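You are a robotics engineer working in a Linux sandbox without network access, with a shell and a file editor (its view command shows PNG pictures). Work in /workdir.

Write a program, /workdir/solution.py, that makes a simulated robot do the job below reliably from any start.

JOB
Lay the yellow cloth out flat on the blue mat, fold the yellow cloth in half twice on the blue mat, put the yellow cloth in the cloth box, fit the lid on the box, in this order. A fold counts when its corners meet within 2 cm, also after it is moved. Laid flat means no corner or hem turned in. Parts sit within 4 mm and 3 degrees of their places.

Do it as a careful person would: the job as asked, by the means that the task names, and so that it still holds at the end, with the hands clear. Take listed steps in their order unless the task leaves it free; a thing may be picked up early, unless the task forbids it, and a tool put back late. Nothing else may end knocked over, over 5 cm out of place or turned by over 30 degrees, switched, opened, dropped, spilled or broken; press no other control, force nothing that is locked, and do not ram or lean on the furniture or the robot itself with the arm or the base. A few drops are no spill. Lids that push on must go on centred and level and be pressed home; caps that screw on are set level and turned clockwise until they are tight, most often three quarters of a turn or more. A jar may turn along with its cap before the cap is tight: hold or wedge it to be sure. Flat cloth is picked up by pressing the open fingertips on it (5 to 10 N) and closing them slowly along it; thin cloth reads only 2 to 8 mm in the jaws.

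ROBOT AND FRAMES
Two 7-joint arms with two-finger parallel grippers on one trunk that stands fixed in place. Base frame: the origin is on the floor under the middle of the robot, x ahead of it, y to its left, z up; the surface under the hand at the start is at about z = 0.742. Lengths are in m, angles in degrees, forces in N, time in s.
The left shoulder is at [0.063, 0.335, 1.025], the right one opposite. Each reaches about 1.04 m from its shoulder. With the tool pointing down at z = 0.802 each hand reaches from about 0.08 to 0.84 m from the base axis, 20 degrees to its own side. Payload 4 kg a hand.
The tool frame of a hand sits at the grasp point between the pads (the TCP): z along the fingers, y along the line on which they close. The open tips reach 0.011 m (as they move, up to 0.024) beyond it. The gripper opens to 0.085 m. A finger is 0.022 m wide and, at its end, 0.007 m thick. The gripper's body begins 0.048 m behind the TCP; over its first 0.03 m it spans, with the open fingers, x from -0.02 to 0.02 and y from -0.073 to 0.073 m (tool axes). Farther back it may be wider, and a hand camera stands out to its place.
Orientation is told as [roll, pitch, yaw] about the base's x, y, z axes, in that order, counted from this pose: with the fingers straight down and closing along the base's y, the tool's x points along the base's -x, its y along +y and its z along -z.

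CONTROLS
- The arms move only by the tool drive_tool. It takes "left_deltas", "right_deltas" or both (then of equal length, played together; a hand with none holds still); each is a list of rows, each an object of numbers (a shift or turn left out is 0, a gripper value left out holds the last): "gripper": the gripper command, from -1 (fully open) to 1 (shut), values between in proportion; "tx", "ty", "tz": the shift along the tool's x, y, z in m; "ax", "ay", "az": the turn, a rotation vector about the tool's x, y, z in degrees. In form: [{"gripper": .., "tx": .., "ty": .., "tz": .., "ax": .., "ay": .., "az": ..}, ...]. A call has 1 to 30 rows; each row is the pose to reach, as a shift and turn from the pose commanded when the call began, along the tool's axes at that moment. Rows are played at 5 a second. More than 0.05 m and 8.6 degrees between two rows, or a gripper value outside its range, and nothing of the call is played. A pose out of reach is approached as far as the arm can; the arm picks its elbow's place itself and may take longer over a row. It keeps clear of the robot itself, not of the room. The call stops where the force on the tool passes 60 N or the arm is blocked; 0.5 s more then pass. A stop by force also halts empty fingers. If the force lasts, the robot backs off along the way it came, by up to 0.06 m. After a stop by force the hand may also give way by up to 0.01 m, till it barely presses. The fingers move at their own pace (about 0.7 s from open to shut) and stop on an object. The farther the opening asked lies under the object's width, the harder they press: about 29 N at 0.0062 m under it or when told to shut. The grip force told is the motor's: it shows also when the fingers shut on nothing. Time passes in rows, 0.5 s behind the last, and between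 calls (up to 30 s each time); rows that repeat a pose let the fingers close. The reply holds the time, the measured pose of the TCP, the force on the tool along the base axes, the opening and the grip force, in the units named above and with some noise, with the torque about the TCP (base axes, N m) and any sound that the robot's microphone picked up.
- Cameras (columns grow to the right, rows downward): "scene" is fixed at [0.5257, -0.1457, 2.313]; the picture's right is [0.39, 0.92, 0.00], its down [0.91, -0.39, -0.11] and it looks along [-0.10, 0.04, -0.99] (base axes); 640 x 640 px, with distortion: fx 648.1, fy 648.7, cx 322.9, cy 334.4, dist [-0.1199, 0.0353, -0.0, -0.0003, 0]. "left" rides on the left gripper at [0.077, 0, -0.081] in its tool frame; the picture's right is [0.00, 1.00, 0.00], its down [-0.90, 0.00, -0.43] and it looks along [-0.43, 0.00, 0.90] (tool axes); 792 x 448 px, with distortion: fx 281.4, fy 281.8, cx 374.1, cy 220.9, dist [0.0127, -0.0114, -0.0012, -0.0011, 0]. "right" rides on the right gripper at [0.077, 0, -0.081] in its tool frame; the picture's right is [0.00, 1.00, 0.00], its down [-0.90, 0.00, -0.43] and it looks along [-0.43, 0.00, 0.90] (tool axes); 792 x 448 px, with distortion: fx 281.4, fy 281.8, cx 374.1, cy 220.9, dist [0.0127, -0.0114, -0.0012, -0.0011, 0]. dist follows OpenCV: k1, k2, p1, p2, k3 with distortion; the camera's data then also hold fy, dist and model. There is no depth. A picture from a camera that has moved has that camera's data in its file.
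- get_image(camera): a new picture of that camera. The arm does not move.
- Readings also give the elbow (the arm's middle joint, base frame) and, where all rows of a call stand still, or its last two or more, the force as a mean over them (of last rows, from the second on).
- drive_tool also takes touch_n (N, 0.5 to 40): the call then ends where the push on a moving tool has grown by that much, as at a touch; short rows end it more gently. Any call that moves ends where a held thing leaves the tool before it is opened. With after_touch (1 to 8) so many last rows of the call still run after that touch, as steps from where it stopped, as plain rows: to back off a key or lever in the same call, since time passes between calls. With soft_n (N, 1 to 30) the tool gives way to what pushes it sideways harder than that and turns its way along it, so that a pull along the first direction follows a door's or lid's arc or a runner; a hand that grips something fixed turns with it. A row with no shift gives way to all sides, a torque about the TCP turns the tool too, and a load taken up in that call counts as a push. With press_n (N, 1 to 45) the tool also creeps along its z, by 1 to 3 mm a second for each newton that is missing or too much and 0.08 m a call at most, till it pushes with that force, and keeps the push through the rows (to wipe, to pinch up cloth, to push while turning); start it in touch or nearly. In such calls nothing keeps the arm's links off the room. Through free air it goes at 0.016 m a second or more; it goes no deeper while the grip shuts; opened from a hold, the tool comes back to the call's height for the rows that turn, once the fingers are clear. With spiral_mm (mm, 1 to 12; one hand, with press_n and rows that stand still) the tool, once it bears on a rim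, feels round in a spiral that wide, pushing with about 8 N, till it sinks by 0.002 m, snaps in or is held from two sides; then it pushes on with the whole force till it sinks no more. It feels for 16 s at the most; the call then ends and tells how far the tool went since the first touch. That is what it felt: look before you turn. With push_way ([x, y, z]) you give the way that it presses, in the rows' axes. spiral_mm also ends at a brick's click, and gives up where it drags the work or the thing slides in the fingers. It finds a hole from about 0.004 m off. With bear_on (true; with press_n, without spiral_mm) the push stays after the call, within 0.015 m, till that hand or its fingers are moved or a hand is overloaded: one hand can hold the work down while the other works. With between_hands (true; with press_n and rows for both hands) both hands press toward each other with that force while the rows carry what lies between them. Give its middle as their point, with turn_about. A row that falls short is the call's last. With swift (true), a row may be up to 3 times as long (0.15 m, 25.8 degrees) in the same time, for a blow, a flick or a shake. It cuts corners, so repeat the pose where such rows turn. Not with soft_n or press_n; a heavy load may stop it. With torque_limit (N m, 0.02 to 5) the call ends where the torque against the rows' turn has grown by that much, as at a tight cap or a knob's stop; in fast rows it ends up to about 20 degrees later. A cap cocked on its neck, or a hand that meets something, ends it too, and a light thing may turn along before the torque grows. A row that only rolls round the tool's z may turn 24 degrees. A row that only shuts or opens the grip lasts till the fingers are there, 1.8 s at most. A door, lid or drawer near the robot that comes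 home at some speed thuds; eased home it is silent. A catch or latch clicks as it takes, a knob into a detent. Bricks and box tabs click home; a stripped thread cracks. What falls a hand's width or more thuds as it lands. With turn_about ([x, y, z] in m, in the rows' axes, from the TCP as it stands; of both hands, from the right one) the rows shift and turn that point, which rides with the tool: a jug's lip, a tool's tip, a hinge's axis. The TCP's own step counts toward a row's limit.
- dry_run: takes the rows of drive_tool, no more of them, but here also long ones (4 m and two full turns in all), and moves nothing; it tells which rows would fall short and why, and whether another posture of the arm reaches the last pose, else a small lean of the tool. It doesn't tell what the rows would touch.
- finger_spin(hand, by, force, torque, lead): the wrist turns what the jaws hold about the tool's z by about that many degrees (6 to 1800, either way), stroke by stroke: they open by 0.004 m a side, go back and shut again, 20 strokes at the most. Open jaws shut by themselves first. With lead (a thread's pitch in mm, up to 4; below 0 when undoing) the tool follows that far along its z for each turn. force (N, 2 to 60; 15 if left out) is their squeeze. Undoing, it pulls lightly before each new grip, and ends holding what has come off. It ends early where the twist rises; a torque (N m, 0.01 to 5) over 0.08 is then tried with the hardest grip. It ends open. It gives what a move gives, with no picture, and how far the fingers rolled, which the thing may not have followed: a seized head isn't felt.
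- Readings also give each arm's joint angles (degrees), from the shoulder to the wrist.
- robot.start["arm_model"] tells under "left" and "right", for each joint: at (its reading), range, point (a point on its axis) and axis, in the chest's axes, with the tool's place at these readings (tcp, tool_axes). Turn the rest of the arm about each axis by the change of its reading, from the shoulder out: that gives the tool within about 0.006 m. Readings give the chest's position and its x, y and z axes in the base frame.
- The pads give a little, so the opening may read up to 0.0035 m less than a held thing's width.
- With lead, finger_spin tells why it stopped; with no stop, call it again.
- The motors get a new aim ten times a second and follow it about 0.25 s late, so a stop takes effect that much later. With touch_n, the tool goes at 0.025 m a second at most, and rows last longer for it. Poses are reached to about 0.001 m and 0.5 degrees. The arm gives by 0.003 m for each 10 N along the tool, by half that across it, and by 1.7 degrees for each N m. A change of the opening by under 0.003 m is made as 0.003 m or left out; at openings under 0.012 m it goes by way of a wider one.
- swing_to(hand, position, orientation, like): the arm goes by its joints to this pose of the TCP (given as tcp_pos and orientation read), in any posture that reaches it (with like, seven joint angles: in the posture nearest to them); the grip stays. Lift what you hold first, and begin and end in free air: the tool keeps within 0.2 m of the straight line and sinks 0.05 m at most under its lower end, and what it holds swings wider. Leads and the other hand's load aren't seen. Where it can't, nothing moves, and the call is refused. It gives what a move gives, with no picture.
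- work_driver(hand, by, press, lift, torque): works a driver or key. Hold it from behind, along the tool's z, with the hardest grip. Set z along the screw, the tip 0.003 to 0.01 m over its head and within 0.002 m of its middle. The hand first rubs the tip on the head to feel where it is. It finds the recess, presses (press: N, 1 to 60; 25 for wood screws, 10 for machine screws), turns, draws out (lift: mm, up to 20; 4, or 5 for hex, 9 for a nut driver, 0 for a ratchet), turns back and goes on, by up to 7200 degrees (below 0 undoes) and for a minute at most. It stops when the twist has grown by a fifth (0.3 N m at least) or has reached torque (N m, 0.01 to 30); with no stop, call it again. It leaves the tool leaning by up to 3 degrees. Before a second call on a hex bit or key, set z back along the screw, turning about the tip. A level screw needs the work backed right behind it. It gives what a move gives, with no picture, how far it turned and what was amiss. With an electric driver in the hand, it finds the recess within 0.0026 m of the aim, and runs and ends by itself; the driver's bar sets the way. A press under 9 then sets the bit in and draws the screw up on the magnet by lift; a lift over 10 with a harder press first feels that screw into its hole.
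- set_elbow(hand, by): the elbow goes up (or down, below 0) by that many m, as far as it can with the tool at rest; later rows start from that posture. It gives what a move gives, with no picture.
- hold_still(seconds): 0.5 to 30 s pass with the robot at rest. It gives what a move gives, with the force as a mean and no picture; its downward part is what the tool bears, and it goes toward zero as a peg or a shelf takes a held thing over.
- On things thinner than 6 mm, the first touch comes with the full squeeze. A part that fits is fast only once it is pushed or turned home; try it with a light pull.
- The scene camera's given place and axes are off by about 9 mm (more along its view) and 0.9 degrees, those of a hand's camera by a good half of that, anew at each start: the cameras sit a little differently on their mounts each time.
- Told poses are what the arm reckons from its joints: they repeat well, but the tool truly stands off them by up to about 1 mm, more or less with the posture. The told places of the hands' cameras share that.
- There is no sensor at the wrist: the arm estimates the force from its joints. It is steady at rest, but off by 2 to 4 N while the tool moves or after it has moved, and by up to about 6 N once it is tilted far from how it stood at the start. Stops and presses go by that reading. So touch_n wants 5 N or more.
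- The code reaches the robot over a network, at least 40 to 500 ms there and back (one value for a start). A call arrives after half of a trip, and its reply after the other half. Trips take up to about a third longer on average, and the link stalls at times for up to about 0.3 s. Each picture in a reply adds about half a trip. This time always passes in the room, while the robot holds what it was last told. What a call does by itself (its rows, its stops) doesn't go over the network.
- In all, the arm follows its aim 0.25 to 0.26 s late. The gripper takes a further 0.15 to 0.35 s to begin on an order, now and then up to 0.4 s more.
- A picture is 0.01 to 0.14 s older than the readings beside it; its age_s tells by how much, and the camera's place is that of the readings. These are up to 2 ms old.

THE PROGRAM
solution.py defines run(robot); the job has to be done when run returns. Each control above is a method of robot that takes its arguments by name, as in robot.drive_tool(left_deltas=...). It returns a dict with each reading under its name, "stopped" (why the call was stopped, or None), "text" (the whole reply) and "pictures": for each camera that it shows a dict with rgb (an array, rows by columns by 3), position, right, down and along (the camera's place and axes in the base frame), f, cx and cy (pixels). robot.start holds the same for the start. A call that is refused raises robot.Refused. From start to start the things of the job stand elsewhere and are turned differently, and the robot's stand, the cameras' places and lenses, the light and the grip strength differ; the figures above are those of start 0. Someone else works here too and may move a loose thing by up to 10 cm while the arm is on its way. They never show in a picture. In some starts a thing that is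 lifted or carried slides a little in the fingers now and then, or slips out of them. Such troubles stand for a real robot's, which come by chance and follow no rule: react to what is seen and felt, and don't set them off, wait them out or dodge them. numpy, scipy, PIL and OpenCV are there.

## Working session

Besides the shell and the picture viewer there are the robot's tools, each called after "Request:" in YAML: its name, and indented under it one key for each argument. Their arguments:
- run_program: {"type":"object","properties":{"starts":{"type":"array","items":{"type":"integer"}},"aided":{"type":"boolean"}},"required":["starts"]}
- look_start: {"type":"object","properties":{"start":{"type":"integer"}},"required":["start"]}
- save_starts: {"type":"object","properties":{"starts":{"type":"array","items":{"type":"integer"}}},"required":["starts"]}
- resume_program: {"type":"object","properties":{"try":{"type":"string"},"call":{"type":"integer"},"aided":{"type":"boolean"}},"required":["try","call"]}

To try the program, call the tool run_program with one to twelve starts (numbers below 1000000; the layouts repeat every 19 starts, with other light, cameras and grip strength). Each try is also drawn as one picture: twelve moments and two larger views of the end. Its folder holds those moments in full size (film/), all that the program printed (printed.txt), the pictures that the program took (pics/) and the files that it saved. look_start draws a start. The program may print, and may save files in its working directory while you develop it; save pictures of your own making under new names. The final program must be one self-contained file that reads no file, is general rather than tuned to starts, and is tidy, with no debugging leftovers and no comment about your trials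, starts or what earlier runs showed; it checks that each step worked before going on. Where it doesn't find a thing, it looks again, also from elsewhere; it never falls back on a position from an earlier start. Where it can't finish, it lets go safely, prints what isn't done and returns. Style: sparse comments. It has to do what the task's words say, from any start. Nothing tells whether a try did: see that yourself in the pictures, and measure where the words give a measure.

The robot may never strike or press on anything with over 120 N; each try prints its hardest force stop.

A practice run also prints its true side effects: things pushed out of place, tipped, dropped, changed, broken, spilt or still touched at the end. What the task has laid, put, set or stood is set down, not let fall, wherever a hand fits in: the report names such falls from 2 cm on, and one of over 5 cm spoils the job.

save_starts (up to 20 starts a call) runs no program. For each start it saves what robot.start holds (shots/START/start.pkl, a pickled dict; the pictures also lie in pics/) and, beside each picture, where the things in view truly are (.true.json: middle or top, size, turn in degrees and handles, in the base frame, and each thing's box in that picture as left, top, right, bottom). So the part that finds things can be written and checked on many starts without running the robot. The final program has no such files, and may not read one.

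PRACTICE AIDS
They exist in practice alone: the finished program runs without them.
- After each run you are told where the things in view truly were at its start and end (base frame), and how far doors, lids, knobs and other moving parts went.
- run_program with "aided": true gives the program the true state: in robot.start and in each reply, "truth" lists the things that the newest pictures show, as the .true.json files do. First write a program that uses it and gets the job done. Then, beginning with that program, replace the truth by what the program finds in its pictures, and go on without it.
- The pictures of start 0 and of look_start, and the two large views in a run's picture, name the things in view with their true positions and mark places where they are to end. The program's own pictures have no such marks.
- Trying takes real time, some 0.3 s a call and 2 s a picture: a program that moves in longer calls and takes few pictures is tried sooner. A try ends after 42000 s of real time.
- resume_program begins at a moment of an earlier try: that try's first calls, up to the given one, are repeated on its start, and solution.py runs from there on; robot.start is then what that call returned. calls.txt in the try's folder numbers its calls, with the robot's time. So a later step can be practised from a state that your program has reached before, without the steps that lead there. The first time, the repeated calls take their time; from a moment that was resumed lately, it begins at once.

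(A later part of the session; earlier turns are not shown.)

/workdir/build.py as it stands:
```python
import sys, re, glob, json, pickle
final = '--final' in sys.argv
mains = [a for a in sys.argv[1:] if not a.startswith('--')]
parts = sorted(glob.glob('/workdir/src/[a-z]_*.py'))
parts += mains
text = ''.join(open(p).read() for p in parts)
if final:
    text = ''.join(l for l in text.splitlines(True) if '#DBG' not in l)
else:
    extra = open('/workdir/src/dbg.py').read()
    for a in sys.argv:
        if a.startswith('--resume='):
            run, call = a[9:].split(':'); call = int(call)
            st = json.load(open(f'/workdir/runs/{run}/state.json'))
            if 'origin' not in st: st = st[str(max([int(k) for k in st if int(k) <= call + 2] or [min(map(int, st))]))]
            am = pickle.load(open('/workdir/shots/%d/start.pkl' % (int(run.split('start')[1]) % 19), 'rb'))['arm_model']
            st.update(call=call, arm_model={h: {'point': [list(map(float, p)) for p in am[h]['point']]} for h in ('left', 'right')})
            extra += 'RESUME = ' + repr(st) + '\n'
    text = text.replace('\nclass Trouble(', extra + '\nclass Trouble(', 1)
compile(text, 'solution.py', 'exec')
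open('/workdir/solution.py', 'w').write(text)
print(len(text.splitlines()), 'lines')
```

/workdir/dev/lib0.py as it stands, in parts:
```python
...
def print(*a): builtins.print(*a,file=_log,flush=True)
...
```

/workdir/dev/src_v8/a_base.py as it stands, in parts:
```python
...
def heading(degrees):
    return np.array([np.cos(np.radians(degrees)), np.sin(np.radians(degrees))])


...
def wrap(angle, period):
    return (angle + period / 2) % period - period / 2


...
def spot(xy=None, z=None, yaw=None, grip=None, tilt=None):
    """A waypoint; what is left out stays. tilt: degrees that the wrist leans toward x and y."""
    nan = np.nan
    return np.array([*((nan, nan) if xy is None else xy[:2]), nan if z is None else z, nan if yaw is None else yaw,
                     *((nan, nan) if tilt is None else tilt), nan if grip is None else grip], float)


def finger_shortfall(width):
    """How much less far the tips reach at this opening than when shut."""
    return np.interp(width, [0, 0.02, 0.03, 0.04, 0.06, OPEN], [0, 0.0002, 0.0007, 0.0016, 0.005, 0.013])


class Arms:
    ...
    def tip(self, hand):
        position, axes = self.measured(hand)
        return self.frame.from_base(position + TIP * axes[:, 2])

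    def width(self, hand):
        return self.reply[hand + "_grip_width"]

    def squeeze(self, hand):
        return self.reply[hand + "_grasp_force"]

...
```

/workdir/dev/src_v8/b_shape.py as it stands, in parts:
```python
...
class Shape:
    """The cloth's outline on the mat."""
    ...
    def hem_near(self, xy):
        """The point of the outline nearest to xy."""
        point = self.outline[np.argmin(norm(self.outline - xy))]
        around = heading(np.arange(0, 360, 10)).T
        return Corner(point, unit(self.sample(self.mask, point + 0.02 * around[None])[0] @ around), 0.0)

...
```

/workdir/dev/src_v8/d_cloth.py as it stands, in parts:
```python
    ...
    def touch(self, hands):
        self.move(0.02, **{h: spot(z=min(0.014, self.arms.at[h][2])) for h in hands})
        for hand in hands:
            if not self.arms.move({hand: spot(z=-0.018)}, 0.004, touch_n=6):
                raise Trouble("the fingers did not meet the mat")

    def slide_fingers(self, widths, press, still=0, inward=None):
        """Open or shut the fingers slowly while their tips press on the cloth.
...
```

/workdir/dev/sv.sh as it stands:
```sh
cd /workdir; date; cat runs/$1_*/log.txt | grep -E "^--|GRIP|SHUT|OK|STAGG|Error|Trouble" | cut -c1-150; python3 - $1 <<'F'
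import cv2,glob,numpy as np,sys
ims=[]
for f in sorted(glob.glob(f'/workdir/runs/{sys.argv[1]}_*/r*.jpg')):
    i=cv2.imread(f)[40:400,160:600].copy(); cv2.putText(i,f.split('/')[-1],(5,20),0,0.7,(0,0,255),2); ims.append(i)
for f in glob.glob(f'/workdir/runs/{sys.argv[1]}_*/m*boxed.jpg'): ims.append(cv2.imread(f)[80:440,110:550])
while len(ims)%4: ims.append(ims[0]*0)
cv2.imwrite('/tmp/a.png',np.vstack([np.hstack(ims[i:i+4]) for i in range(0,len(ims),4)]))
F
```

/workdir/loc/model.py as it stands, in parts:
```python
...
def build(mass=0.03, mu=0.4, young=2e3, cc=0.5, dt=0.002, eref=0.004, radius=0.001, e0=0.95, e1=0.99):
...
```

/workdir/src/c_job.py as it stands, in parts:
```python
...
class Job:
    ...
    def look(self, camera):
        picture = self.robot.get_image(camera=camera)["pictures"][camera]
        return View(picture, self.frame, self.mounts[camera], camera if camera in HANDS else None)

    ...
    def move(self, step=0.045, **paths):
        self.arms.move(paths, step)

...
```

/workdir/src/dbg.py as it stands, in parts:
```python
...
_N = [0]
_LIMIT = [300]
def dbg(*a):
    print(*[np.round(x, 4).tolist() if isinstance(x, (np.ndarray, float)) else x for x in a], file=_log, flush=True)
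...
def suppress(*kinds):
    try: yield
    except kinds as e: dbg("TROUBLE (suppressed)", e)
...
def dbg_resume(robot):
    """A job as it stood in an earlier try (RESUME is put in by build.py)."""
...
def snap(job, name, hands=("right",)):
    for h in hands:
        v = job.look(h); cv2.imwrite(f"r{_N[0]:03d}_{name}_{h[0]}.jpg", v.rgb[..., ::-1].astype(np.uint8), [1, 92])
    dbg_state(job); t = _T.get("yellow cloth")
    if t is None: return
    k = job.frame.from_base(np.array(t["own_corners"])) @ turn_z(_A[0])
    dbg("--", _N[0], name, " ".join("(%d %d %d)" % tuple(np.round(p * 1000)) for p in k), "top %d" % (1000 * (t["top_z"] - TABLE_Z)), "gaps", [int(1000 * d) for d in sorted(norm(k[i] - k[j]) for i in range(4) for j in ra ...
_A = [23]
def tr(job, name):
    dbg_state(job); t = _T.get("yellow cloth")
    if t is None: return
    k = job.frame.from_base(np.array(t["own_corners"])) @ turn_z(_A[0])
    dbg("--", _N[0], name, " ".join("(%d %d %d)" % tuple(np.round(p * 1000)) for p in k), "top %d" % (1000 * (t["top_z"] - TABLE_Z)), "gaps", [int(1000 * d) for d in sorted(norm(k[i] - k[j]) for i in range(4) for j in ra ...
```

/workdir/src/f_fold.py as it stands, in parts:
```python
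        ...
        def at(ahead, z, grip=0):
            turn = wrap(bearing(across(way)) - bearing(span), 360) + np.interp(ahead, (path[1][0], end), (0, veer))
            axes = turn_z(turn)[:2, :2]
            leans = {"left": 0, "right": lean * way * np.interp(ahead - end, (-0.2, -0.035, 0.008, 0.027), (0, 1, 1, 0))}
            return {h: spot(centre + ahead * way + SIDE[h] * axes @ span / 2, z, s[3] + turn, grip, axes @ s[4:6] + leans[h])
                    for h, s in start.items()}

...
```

View /tmp/a.png

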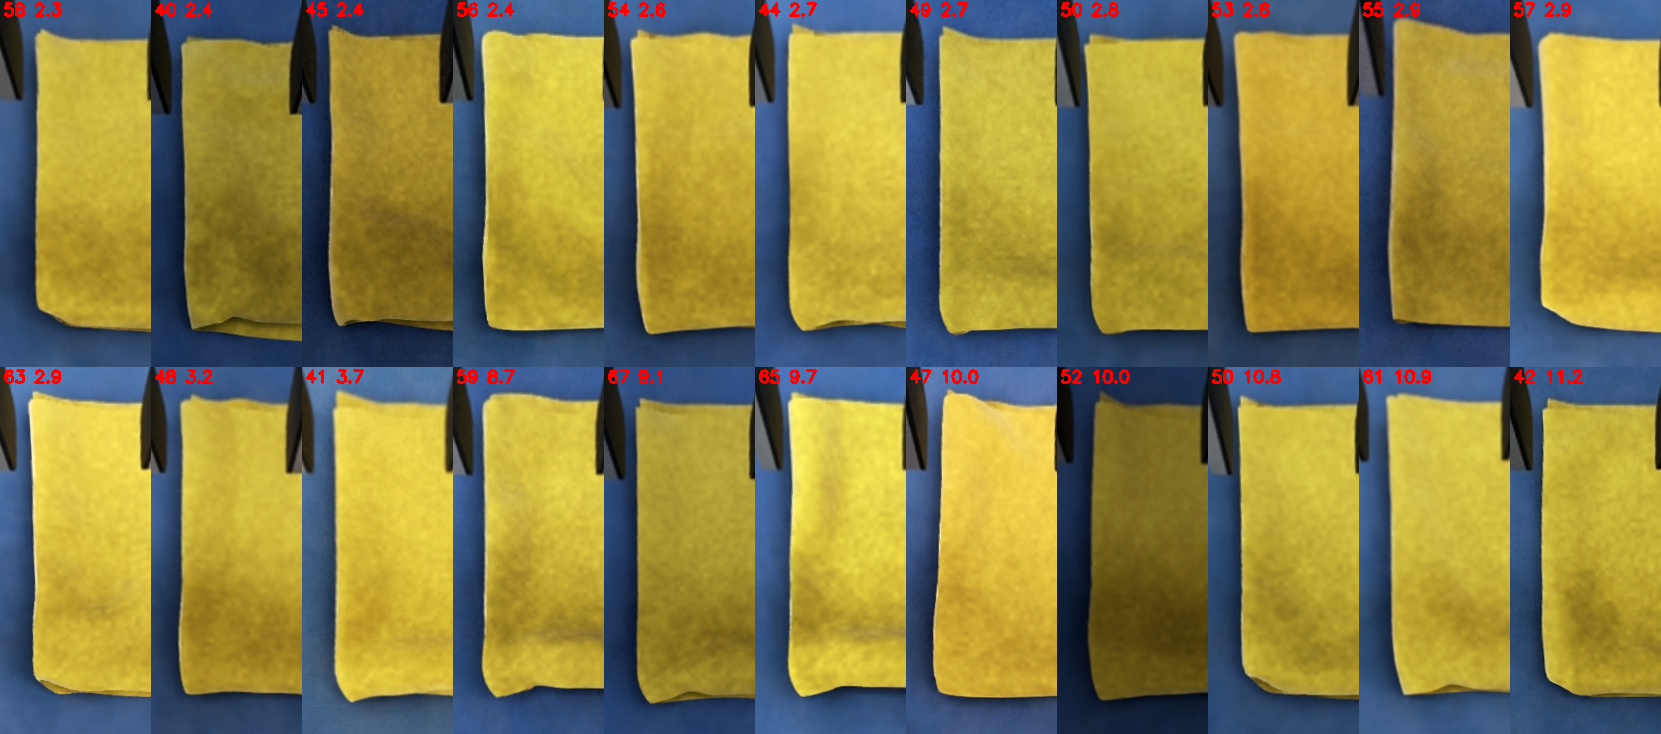

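```bash
cd /workdir; cat > dev/x48.py <<'F'

def run(robot):
    job = self = dbg_resume(robot); arms = job.arms; _LIMIT[0] = _N[0] + 60
    try:
        arms.at["right"][3] = -180 + wrap(arms.at["right"][3] + 180, 360); arms.at["left"][3] = wrap(arms.at["left"][3], 360)
        yaw = arms.at["right"][3] + 180; body = heading(yaw + 90); _A[0] = yaw
        xy = Shape([self.look("right")]).hem_near(arms.at["right"][:2] - 0.03 * body).xy; tr(self, "first")
        w0 = BITE + 0.0105 + EXTRA
        mid = xy + (BITE - w0 / 2) * body
        self.move(0.03, right=spot(mid - PRE * body, 0.03, grip=w0, tilt=-np.degrees(0.0022 / w0) * body))
        if PRE:
            self.move(0.004, right=[spot(z=ZPRE - finger_shortfall(w0)), spot(), spot(mid), spot()]); snap(self, "pre")
        self.touch(["right"]); snap(self, "touch")
        self.held["right"] = 0
        self.slide_fingers({"right": 0.015}, 0.003, body); snap(self, "w15")
        with suppress(Slipped):
            self.move(right=[spot(arms.at["right"][:2] + FOLLOW * body), spot(grip=0)])
        dbg("SHUT", arms.width("right"), arms.tip("right")[2])
        with suppress(Slipped):
            self.move(0.01, right=[spot(z=0.015, grip=0), spot()])
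        snap(self, "lift"); dbg("GRIP", arms.width("right"), arms.squeeze("right"))
        self.move(0.015, right=[spot(z=0.035), spot(mid - 0.06 * body, 0.07)]); snap(self, "pull")
    except Exception:
        dbg(_tb.format_exc()); print(_tb.format_exc()[-60:])
F
cat > dev/g.sh <<'F'
cd /workdir; (cat dev/x48.py; echo "BITE, PRE, ZPRE, EXTRA, FOLLOW = $2") > /tmp/x.py; python3 build.py /tmp/x.py --resume=$1
F
grep -A4 "STEP putting" runs/092_start61/log.txt | cut -c1-100; bash dev/g.sh 092_start61:161 "0.036, 0.008, 0.004, 0, 0.00375"
```

```text
STEP putting the cloth in the box
    #159 t=328.1 r [-0.0479, -0.3465, 0.2709] err 0.0012 yaw -19 F [0.0, 1.3, 0.3] w 0.0848 0.1 q [-
measure box [-0.0476, -0.3473] 0.1325 [0.2495, 0.2495]
  TRUE cloth box [-0.0467, -0.3471, 0.022] yaw -0.2 tilt 0
    #161 t=333.3 r [0.0071, -0.0602, 0.0899] err 0.0003 yaw -174 F [0.2, -0.4, 0.2] w 0.0409 0.0 q [
1653 lines
```

```bash
cd /workdir; bash dev/g.sh 092_start61:161 "0.028, 0.008, 0.003, 0, 0"
```

```text
1653 lines
```

Request:
resume_program:
  try: "092_start61"
  call: 161
  aided: true

```text
start 61: the program ran to its end; ended at 352 s after 14 calls; force stops 0; side effects: viewport cloth is still touched; picture: runs/093_start61/film.png
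truly, at the start (base frame, m): yellow cloth middle [0.494, -0.106, 0.762], its own corners [[0.462, -0.06, 0.744], [0.386, -0.131, 0.75], [0.467, -0.173, 0.743], [0.639, -0.022, 0.743]], 27% lying open; blue mat top [0.572, -0.089, 0.742], turned 177.0 degrees; cloth box top [0.509, -0.431, 0.746], turned -93.0 degrees; box lid middle [0.579, 0.255, 0.761], turned 173.0 degrees; cloth box middle [0.509, -0.431, 0.764], turned -93.0 degrees
truly, at the end (base frame, m): yellow cloth middle [0.579, -0.175, 0.764], its own corners [[0.493, -0.102, 0.75], [0.492, -0.11, 0.743], [0.493, -0.098, 0.743], [0.49, -0.099, 0.751]], 21% lying open; blue mat top [0.572, -0.089, 0.742], turned 177.0 degrees; cloth box top [0.509, -0.431, 0.746], turned -93.0 degrees; box lid middle [0.513, 0.344, 0.761], turned 177.0 degrees; cloth box middle [0.509, -0.431, 0.764], turned -93.0 degrees; flanged steel tube middle [0.567, 0.563, 0.77], turned -93.0 degrees; short steel stub middle [0.487, 0.562, 0.758], turned -93.0 degrees; small copper blank middle [0.67, 0.54, 0.77], turned -3.0 degrees; flanged steel tube middle [0.5, 0.636, 0.77], turned -93.0 degrees; bronze bellows middle [0.581, 0.637, 0.777], turned -93.0 degrees; small copper blank middle [0.672, 0.584, 0.77], turned -3.0 degrees; large steel blank middle [0.674, 0.628, 0.777], turned -3.0 degrees
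```

```bash
cd /workdir; bash dev/sv.sh 093
```

```text
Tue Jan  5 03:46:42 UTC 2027
-- 162 first (-83 86 8) (-85 75 1) (-82 88 1) (-86 89 9) top 18 gaps [13, 16]
-- 165 pre (-83 86 8) (-85 75 1) (-82 88 1) (-86 89 9) top 17 gaps [4, 7, 9, 13, 13, 16]
-- 168 touch (-83 86 8) (-85 75 1) (-82 88 1) (-86 89 9) top 18 gaps [4, 7, 9, 13, 13, 16]
-- 170 w15 (-83 85 8) (-85 75 1) (-82 88 1) (-86 89 9) top 23 gaps [5, 7, 9, 12, 13, 16]
SHUT 0.0056 0.0007
-- 173 lift (-84 86 8) (-85 75 1) (-83 88 1) (-86 89 9) top 33 gaps [3, 7, 8, 13, 13, 16]
GRIP 0.0048 3.0
-- 175 pull (-80 -11 8) (-82 -19 1) (-80 -7 1) (-83 -8 9) top 85 gaps [4, 8, 8, 10, 12, 13]
```

View /tmp/a.png

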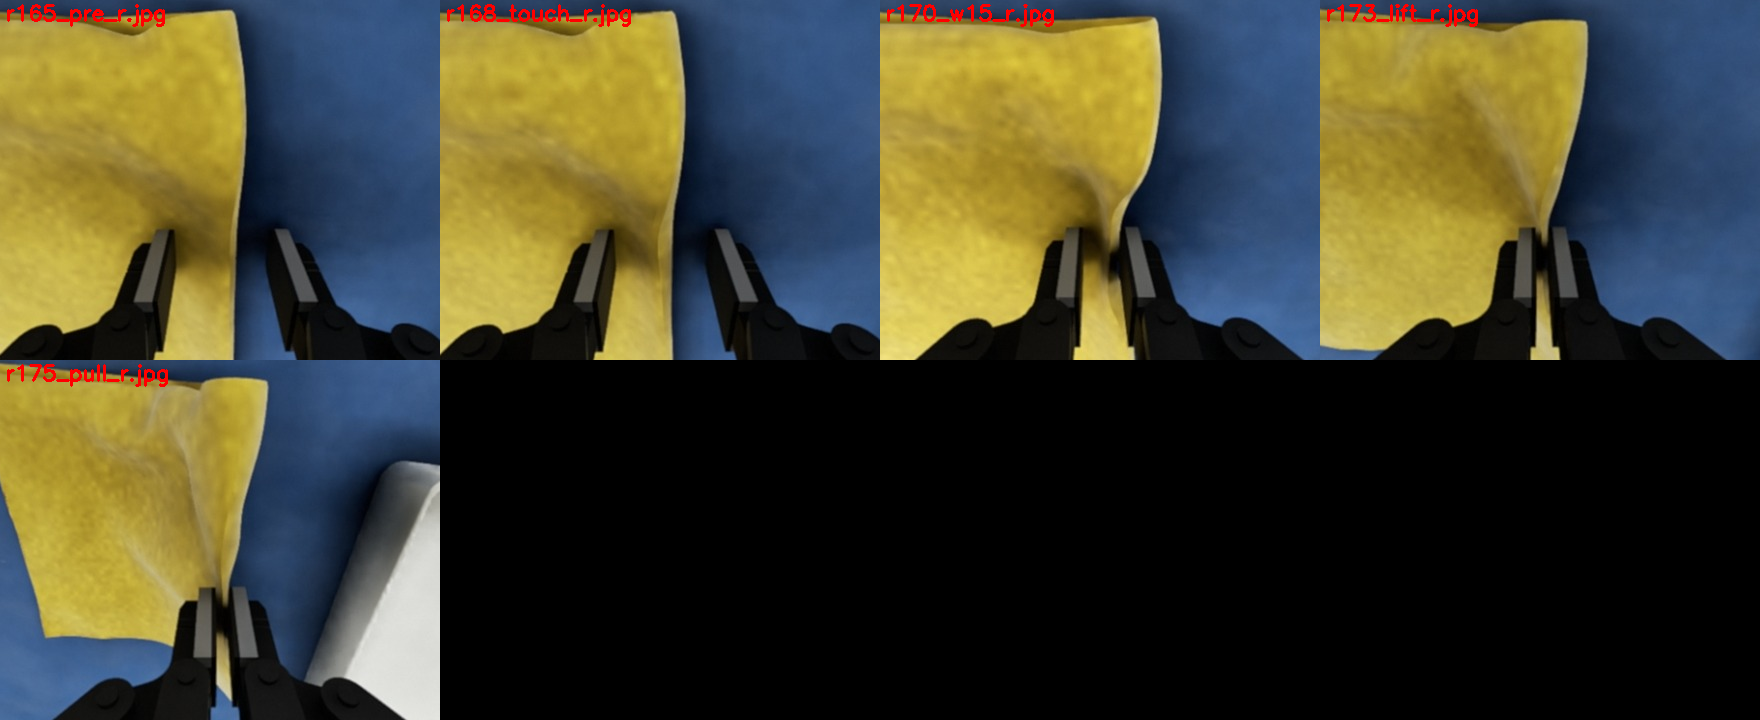

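```bash
cd /workdir; sed -i 's/; snap(self, "pre")//' dev/x48.py; bash dev/g.sh 092_start61:161 "0.028, 0, 0.003, 0, 0"
```

```text
1653 lines
```

Request:
resume_program:
  try: "092_start61"
  call: 161
  aided: true

```text
start 61: the program ran to its end; ended at 346 s after 12 calls; force stops 0; side effects: viewport cloth is still touched; picture: runs/094_start61/film.png
truly, at the start (base frame, m): yellow cloth middle [0.494, -0.106, 0.762], its own corners [[0.462, -0.06, 0.744], [0.386, -0.131, 0.75], [0.467, -0.173, 0.743], [0.639, -0.022, 0.743]], 27% lying open; blue mat top [0.572, -0.089, 0.742], turned 177.0 degrees; cloth box top [0.509, -0.431, 0.746], turned -93.0 degrees; box lid middle [0.579, 0.255, 0.761], turned 173.0 degrees; cloth box middle [0.509, -0.431, 0.764], turned -93.0 degrees
truly, at the end (base frame, m): yellow cloth middle [0.577, -0.179, 0.765], its own corners [[0.489, -0.111, 0.749], [0.489, -0.112, 0.743], [0.491, -0.103, 0.743], [0.488, -0.107, 0.75]], 21% lying open; blue mat top [0.572, -0.089, 0.742], turned 177.0 degrees; cloth box top [0.509, -0.431, 0.746], turned -93.0 degrees; box lid middle [0.513, 0.344, 0.761], turned 177.0 degrees; cloth box middle [0.509, -0.431, 0.764], turned -93.0 degrees; flanged steel tube middle [0.567, 0.563, 0.77], turned -93.0 degrees; short steel stub middle [0.487, 0.562, 0.758], turned -93.0 degrees; small copper blank middle [0.67, 0.54, 0.77], turned -3.0 degrees; flanged steel tube middle [0.5, 0.636, 0.77], turned -93.0 degrees; bronze bellows middle [0.581, 0.637, 0.777], turned -93.0 degrees; small copper blank middle [0.672, 0.584, 0.77], turned -3.0 degrees; large steel blank middle [0.674, 0.628, 0.777], turned -3.0 degrees
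```

```bash
cd /workdir; bash dev/g.sh 092_start61:161 "0.034, 0.011, 0.0025, 0, 0"
```

```text
1653 lines
```

Request:
resume_program:
  try: "092_start61"
  call: 161
  aided: true

```text
start 61: the program ran to its end; ended at 352 s after 13 calls; force stops 0; side effects: viewport cloth is still touched; picture: runs/095_start61/film.png
truly, at the start (base frame, m): yellow cloth middle [0.494, -0.106, 0.762], its own corners [[0.462, -0.06, 0.744], [0.386, -0.131, 0.75], [0.467, -0.173, 0.743], [0.639, -0.022, 0.743]], 27% lying open; blue mat top [0.572, -0.089, 0.742], turned 177.0 degrees; cloth box top [0.509, -0.431, 0.746], turned -93.0 degrees; box lid middle [0.579, 0.255, 0.761], turned 173.0 degrees; cloth box middle [0.509, -0.431, 0.764], turned -93.0 degrees
truly, at the end (base frame, m): yellow cloth middle [0.575, -0.175, 0.769], its own corners [[0.48, -0.124, 0.749], [0.488, -0.112, 0.743], [0.49, -0.099, 0.743], [0.488, -0.1, 0.753]], 21% lying open; blue mat top [0.572, -0.089, 0.742], turned 177.0 degrees; cloth box top [0.509, -0.431, 0.746], turned -93.0 degrees; box lid middle [0.513, 0.344, 0.761], turned 177.0 degrees; cloth box middle [0.509, -0.431, 0.764], turned -93.0 degrees; flanged steel tube middle [0.567, 0.563, 0.77], turned -93.0 degrees; short steel stub middle [0.487, 0.562, 0.758], turned -93.0 degrees; small copper blank middle [0.67, 0.54, 0.77], turned -3.0 degrees; flanged steel tube middle [0.5, 0.636, 0.77], turned -93.0 degrees; bronze bellows middle [0.581, 0.637, 0.777], turned -93.0 degrees; small copper blank middle [0.672, 0.584, 0.77], turned -3.0 degrees; large steel blank middle [0.674, 0.628, 0.777], turned -3.0 degrees
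```

```bash
cd /workdir; bash dev/g.sh 092_start61:161 "0.028, 0.011, 0.0018, 0, 0"
```

```text
1653 lines
```

Request:
resume_program:
  try: "092_start61"
  call: 161
  aided: true

```text
start 61: the program ran to its end; ended at 353 s after 13 calls; force stops 0; side effects: viewport cloth is still touched; picture: runs/096_start61/film.png
truly, at the start (base frame, m): yellow cloth middle [0.494, -0.106, 0.762], its own corners [[0.462, -0.06, 0.744], [0.386, -0.131, 0.75], [0.467, -0.173, 0.743], [0.639, -0.022, 0.743]], 27% lying open; blue mat top [0.572, -0.089, 0.742], turned 177.0 degrees; cloth box top [0.509, -0.431, 0.746], turned -93.0 degrees; box lid middle [0.579, 0.255, 0.761], turned 173.0 degrees; cloth box middle [0.509, -0.431, 0.764], turned -93.0 degrees
truly, at the end (base frame, m): yellow cloth middle [0.578, -0.176, 0.766], its own corners [[0.49, -0.104, 0.75], [0.491, -0.115, 0.743], [0.492, -0.102, 0.743], [0.488, -0.102, 0.75]], 21% lying open; blue mat top [0.572, -0.089, 0.742], turned 177.0 degrees; cloth box top [0.509, -0.431, 0.746], turned -93.0 degrees; box lid middle [0.513, 0.344, 0.761], turned 177.0 degrees; cloth box middle [0.509, -0.431, 0.764], turned -93.0 degrees; flanged steel tube middle [0.567, 0.563, 0.77], turned -93.0 degrees; short steel stub middle [0.487, 0.562, 0.758], turned -93.0 degrees; small copper blank middle [0.67, 0.54, 0.77], turned -3.0 degrees; flanged steel tube middle [0.5, 0.636, 0.77], turned -93.0 degrees; bronze bellows middle [0.581, 0.637, 0.777], turned -93.0 degrees; small copper blank middle [0.672, 0.584, 0.77], turned -3.0 degrees; large steel blank middle [0.674, 0.628, 0.777], turned -3.0 degrees
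```

```bash
cd /workdir; bash dev/sv.sh '09[456]' | grep -vE " (touch|w15|first) "; grep -h "#164" runs/09[3456]*/log.txt | cut -c1-100
```

```text
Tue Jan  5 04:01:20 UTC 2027
SHUT 0.0056 0.0045
-- 171 lift (-85 74 8) (-85 73 1) (-83 82 1) (-86 79 9) top 33 gaps [5, 7, 9, 9, 10, 10]
GRIP 0.0028 32.8
-- 173 pull (-85 -19 7) (-85 -20 1) (-82 -12 1) (-85 -15 8) top 86 gaps [4, 6, 8, 8, 9, 10]
SHUT 0.0045 0.0008
-- 172 lift (-88 75 6) (-85 76 1) (-82 89 1) (-85 89 11) top 43 gaps [5, 10, 13, 14, 15, 16]
GRIP 0.0025 33.2
-- 174 pull (-94 -32 7) (-86 -20 1) (-83 -8 1) (-85 -8 11) top 92 gaps [10, 13, 15, 15, 25, 27]
SHUT 0.0064 0.0025
-- 172 lift (-84 86 8) (-85 75 1) (-83 88 1) (-86 89 9) top 34 gaps [3, 7, 8, 13, 13, 16]
GRIP 0.0028 32.6
-- 174 pull (-83 -13 8) (-83 -24 1) (-81 -11 1) (-85 -10 8) top 87 gaps [2, 7, 8, 13, 13, 15]
    #164 t=338.2 r [0.0123, -0.082, 0.001] err 0.0011 yaw -174 F [0.4, -0.4, 0.6] w 0.0381 0.0 q [10
    #164 t=336.0 r [0.0119, -0.0816, 0.0134] err 0.0007 yaw -174 F [1.5, -1.3, -0.3] w 0.0381 0.0 q 
    #164 t=337.9 r [0.0121, -0.0792, -0.0002] err 0.0012 yaw -174 F [-0.5, -0.5, -0.2] w 0.0448 0.0 
    #164 t=338.4 r [0.012, -0.0823, 0.0003] err 0.0011 yaw -174 F [1.3, -0.8, 1.3] w 0.0381 0.0 q [1
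```

View /tmp/a.png

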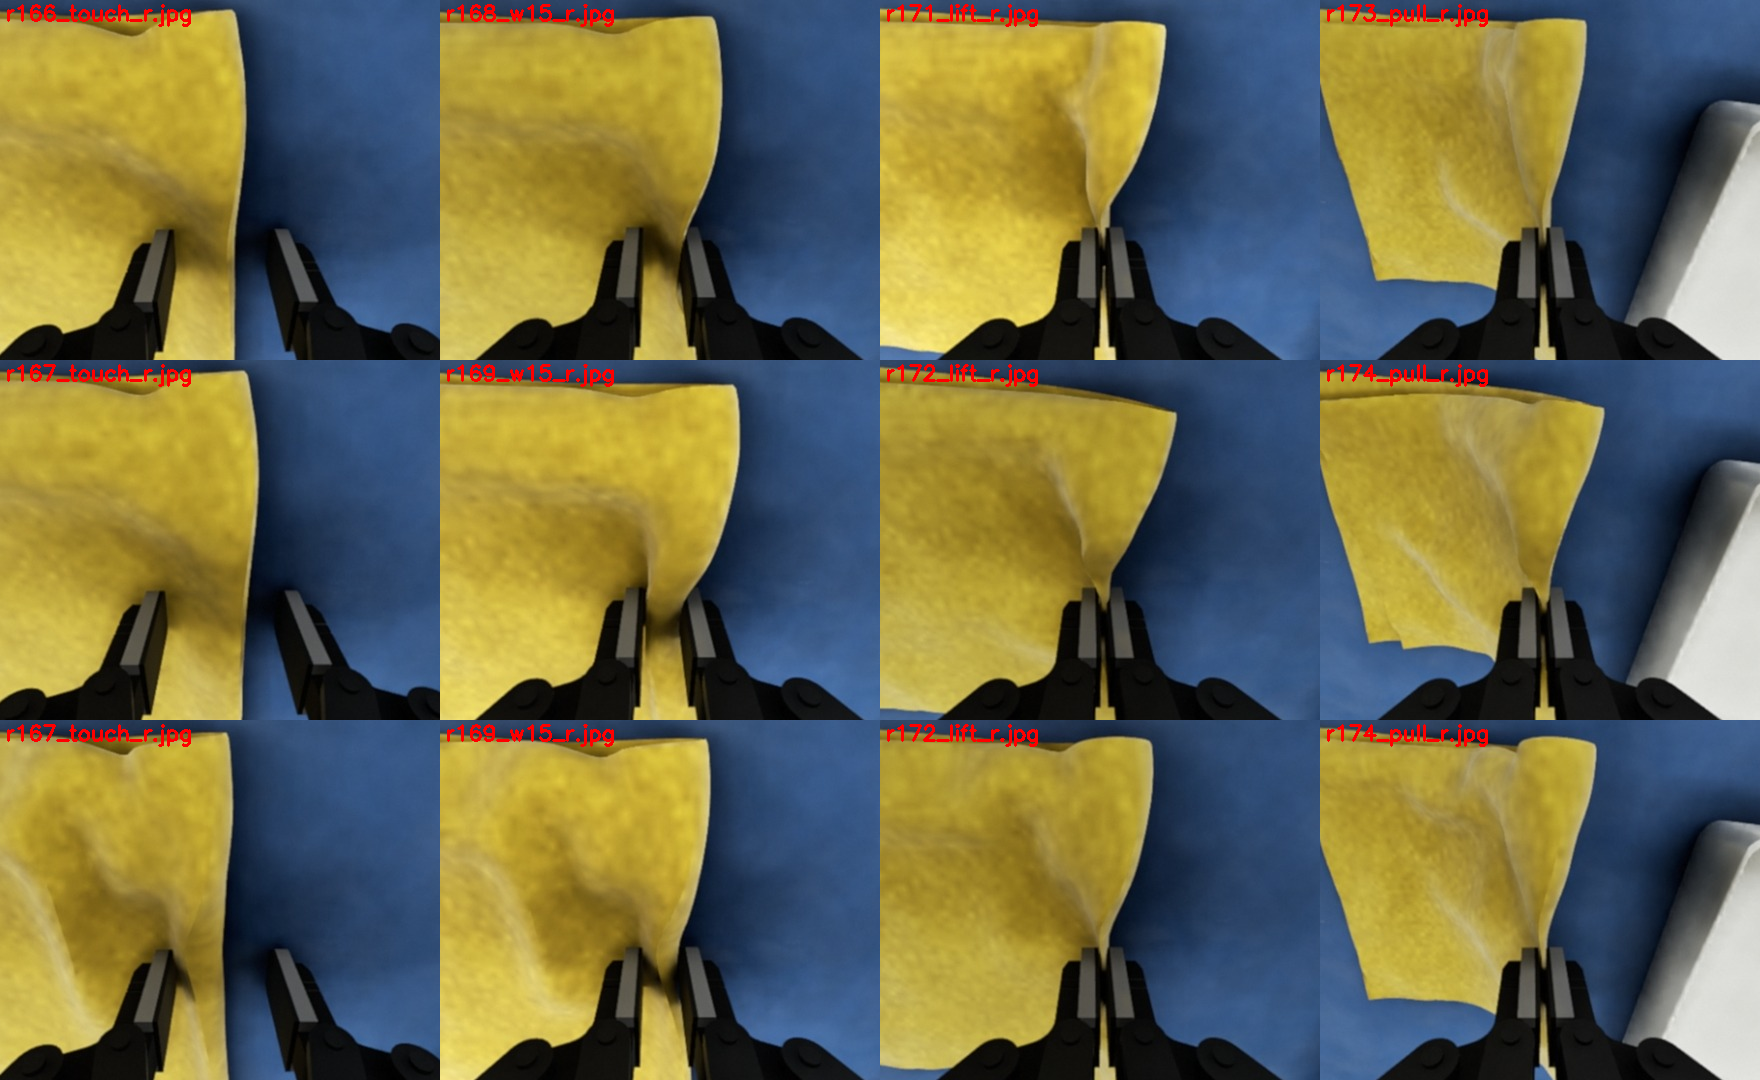

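```bash
cd /workdir && wc -l src/*.py && cat build.py && cat dev/ed.py && cat dev/x48.py && cat dev/g.sh
```

```text
  545 src/a_base.py
  131 src/b_shape.py
  113 src/c_job.py
  195 src/d_cloth.py
   92 src/dbg.py
  175 src/e_spread.py
  173 src/f_fold.py
  151 src/g_lid.py
   52 src/z_run.py
 1627 total
import sys, re, glob, json, pickle
final = '--final' in sys.argv
mains = [a for a in sys.argv[1:] if not a.startswith('--')]
parts = sorted(glob.glob('/workdir/src/[a-z]_*.py'))
parts += mains
text = ''.join(open(p).read() for p in parts)
if final:
    text = ''.join(l for l in text.splitlines(True) if '#DBG' not in l)
else:
    extra = open('/workdir/src/dbg.py').read()
    for a in sys.argv:
        if a.startswith('--resume='):
            run, call = a[9:].split(':'); call = int(call)
            st = json.load(open(f'/workdir/runs/{run}/state.json'))
            if 'origin' not in st: st = st[str(max([int(k) for k in st if int(k) <= call + 2] or [min(map(int, st))]))]
            am = pickle.load(open('/workdir/shots/%d/start.pkl' % (int(run.split('start')[1]) % 19), 'rb'))['arm_model']
            st.update(call=call, arm_model={h: {'point': [list(map(float, p)) for p in am[h]['point']]} for h in ('left', 'right')})
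            extra += 'RESUME = ' + repr(st) + '\n'
    text = text.replace('\nclass Trouble(', extra + '\nclass Trouble(', 1)
compile(text, 'solution.py', 'exec')
open('/workdir/solution.py', 'w').write(text)
print(len(text.splitlines()), 'lines')
def sub(path, old, new):
    s = open(path).read(); assert s.count(old) == 1, (path, old[:50], s.count(old)); open(path, 'w').write(s.replace(old, new))
def cut(path, a, b, new):
    s = open(path).read(); i = s.index(a); j = s.index(b, i) if b else len(s); open(path, 'w').write(s[:i] + new + s[j:])
A, B, C, D, E, F, G, Z = ('/workdir/src/' + n + '.py' for n in 'a_base b_shape c_job d_cloth e_spread f_fold g_lid z_run'.split())

def run(robot):
    job = self = dbg_resume(robot); arms = job.arms; _LIMIT[0] = _N[0] + 60
    try:
        arms.at["right"][3] = -180 + wrap(arms.at["right"][3] + 180, 360); arms.at["left"][3] = wrap(arms.at["left"][3], 360)
        yaw = arms.at["right"][3] + 180; body = heading(yaw + 90); _A[0] = yaw
        xy = Shape([self.look("right")]).hem_near(arms.at["right"][:2] - 0.03 * body).xy; tr(self, "first")
        w0 = BITE + 0.0105 + EXTRA
        mid = xy + (BITE - w0 / 2) * body
        self.move(0.03, right=spot(mid - PRE * body, 0.03, grip=w0, tilt=-np.degrees(0.0022 / w0) * body))
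        if PRE:
            self.move(0.004, right=[spot(z=ZPRE - finger_shortfall(w0)), spot(), spot(mid), spot()])
        self.touch(["right"]); snap(self, "touch")
        self.held["right"] = 0
        self.slide_fingers({"right": 0.015}, 0.003, body); snap(self, "w15")
        with suppress(Slipped):
            self.move(right=[spot(arms.at["right"][:2] + FOLLOW * body), spot(grip=0)])
        dbg("SHUT", arms.width("right"), arms.tip("right")[2])
        with suppress(Slipped):
            self.move(0.01, right=[spot(z=0.015, grip=0), spot()])
        snap(self, "lift"); dbg("GRIP", arms.width("right"), arms.squeeze("right"))
        self.move(0.015, right=[spot(z=0.035), spot(mid - 0.06 * body, 0.07)]); snap(self, "pull")
    except Exception:
        dbg(_tb.format_exc()); print(_tb.format_exc()[-60:])
cd /workdir; (cat dev/x48.py; echo "BITE, PRE, ZPRE, EXTRA, FOLLOW = $2") > /tmp/x.py; python3 build.py /tmp/x.py --resume=$1
```

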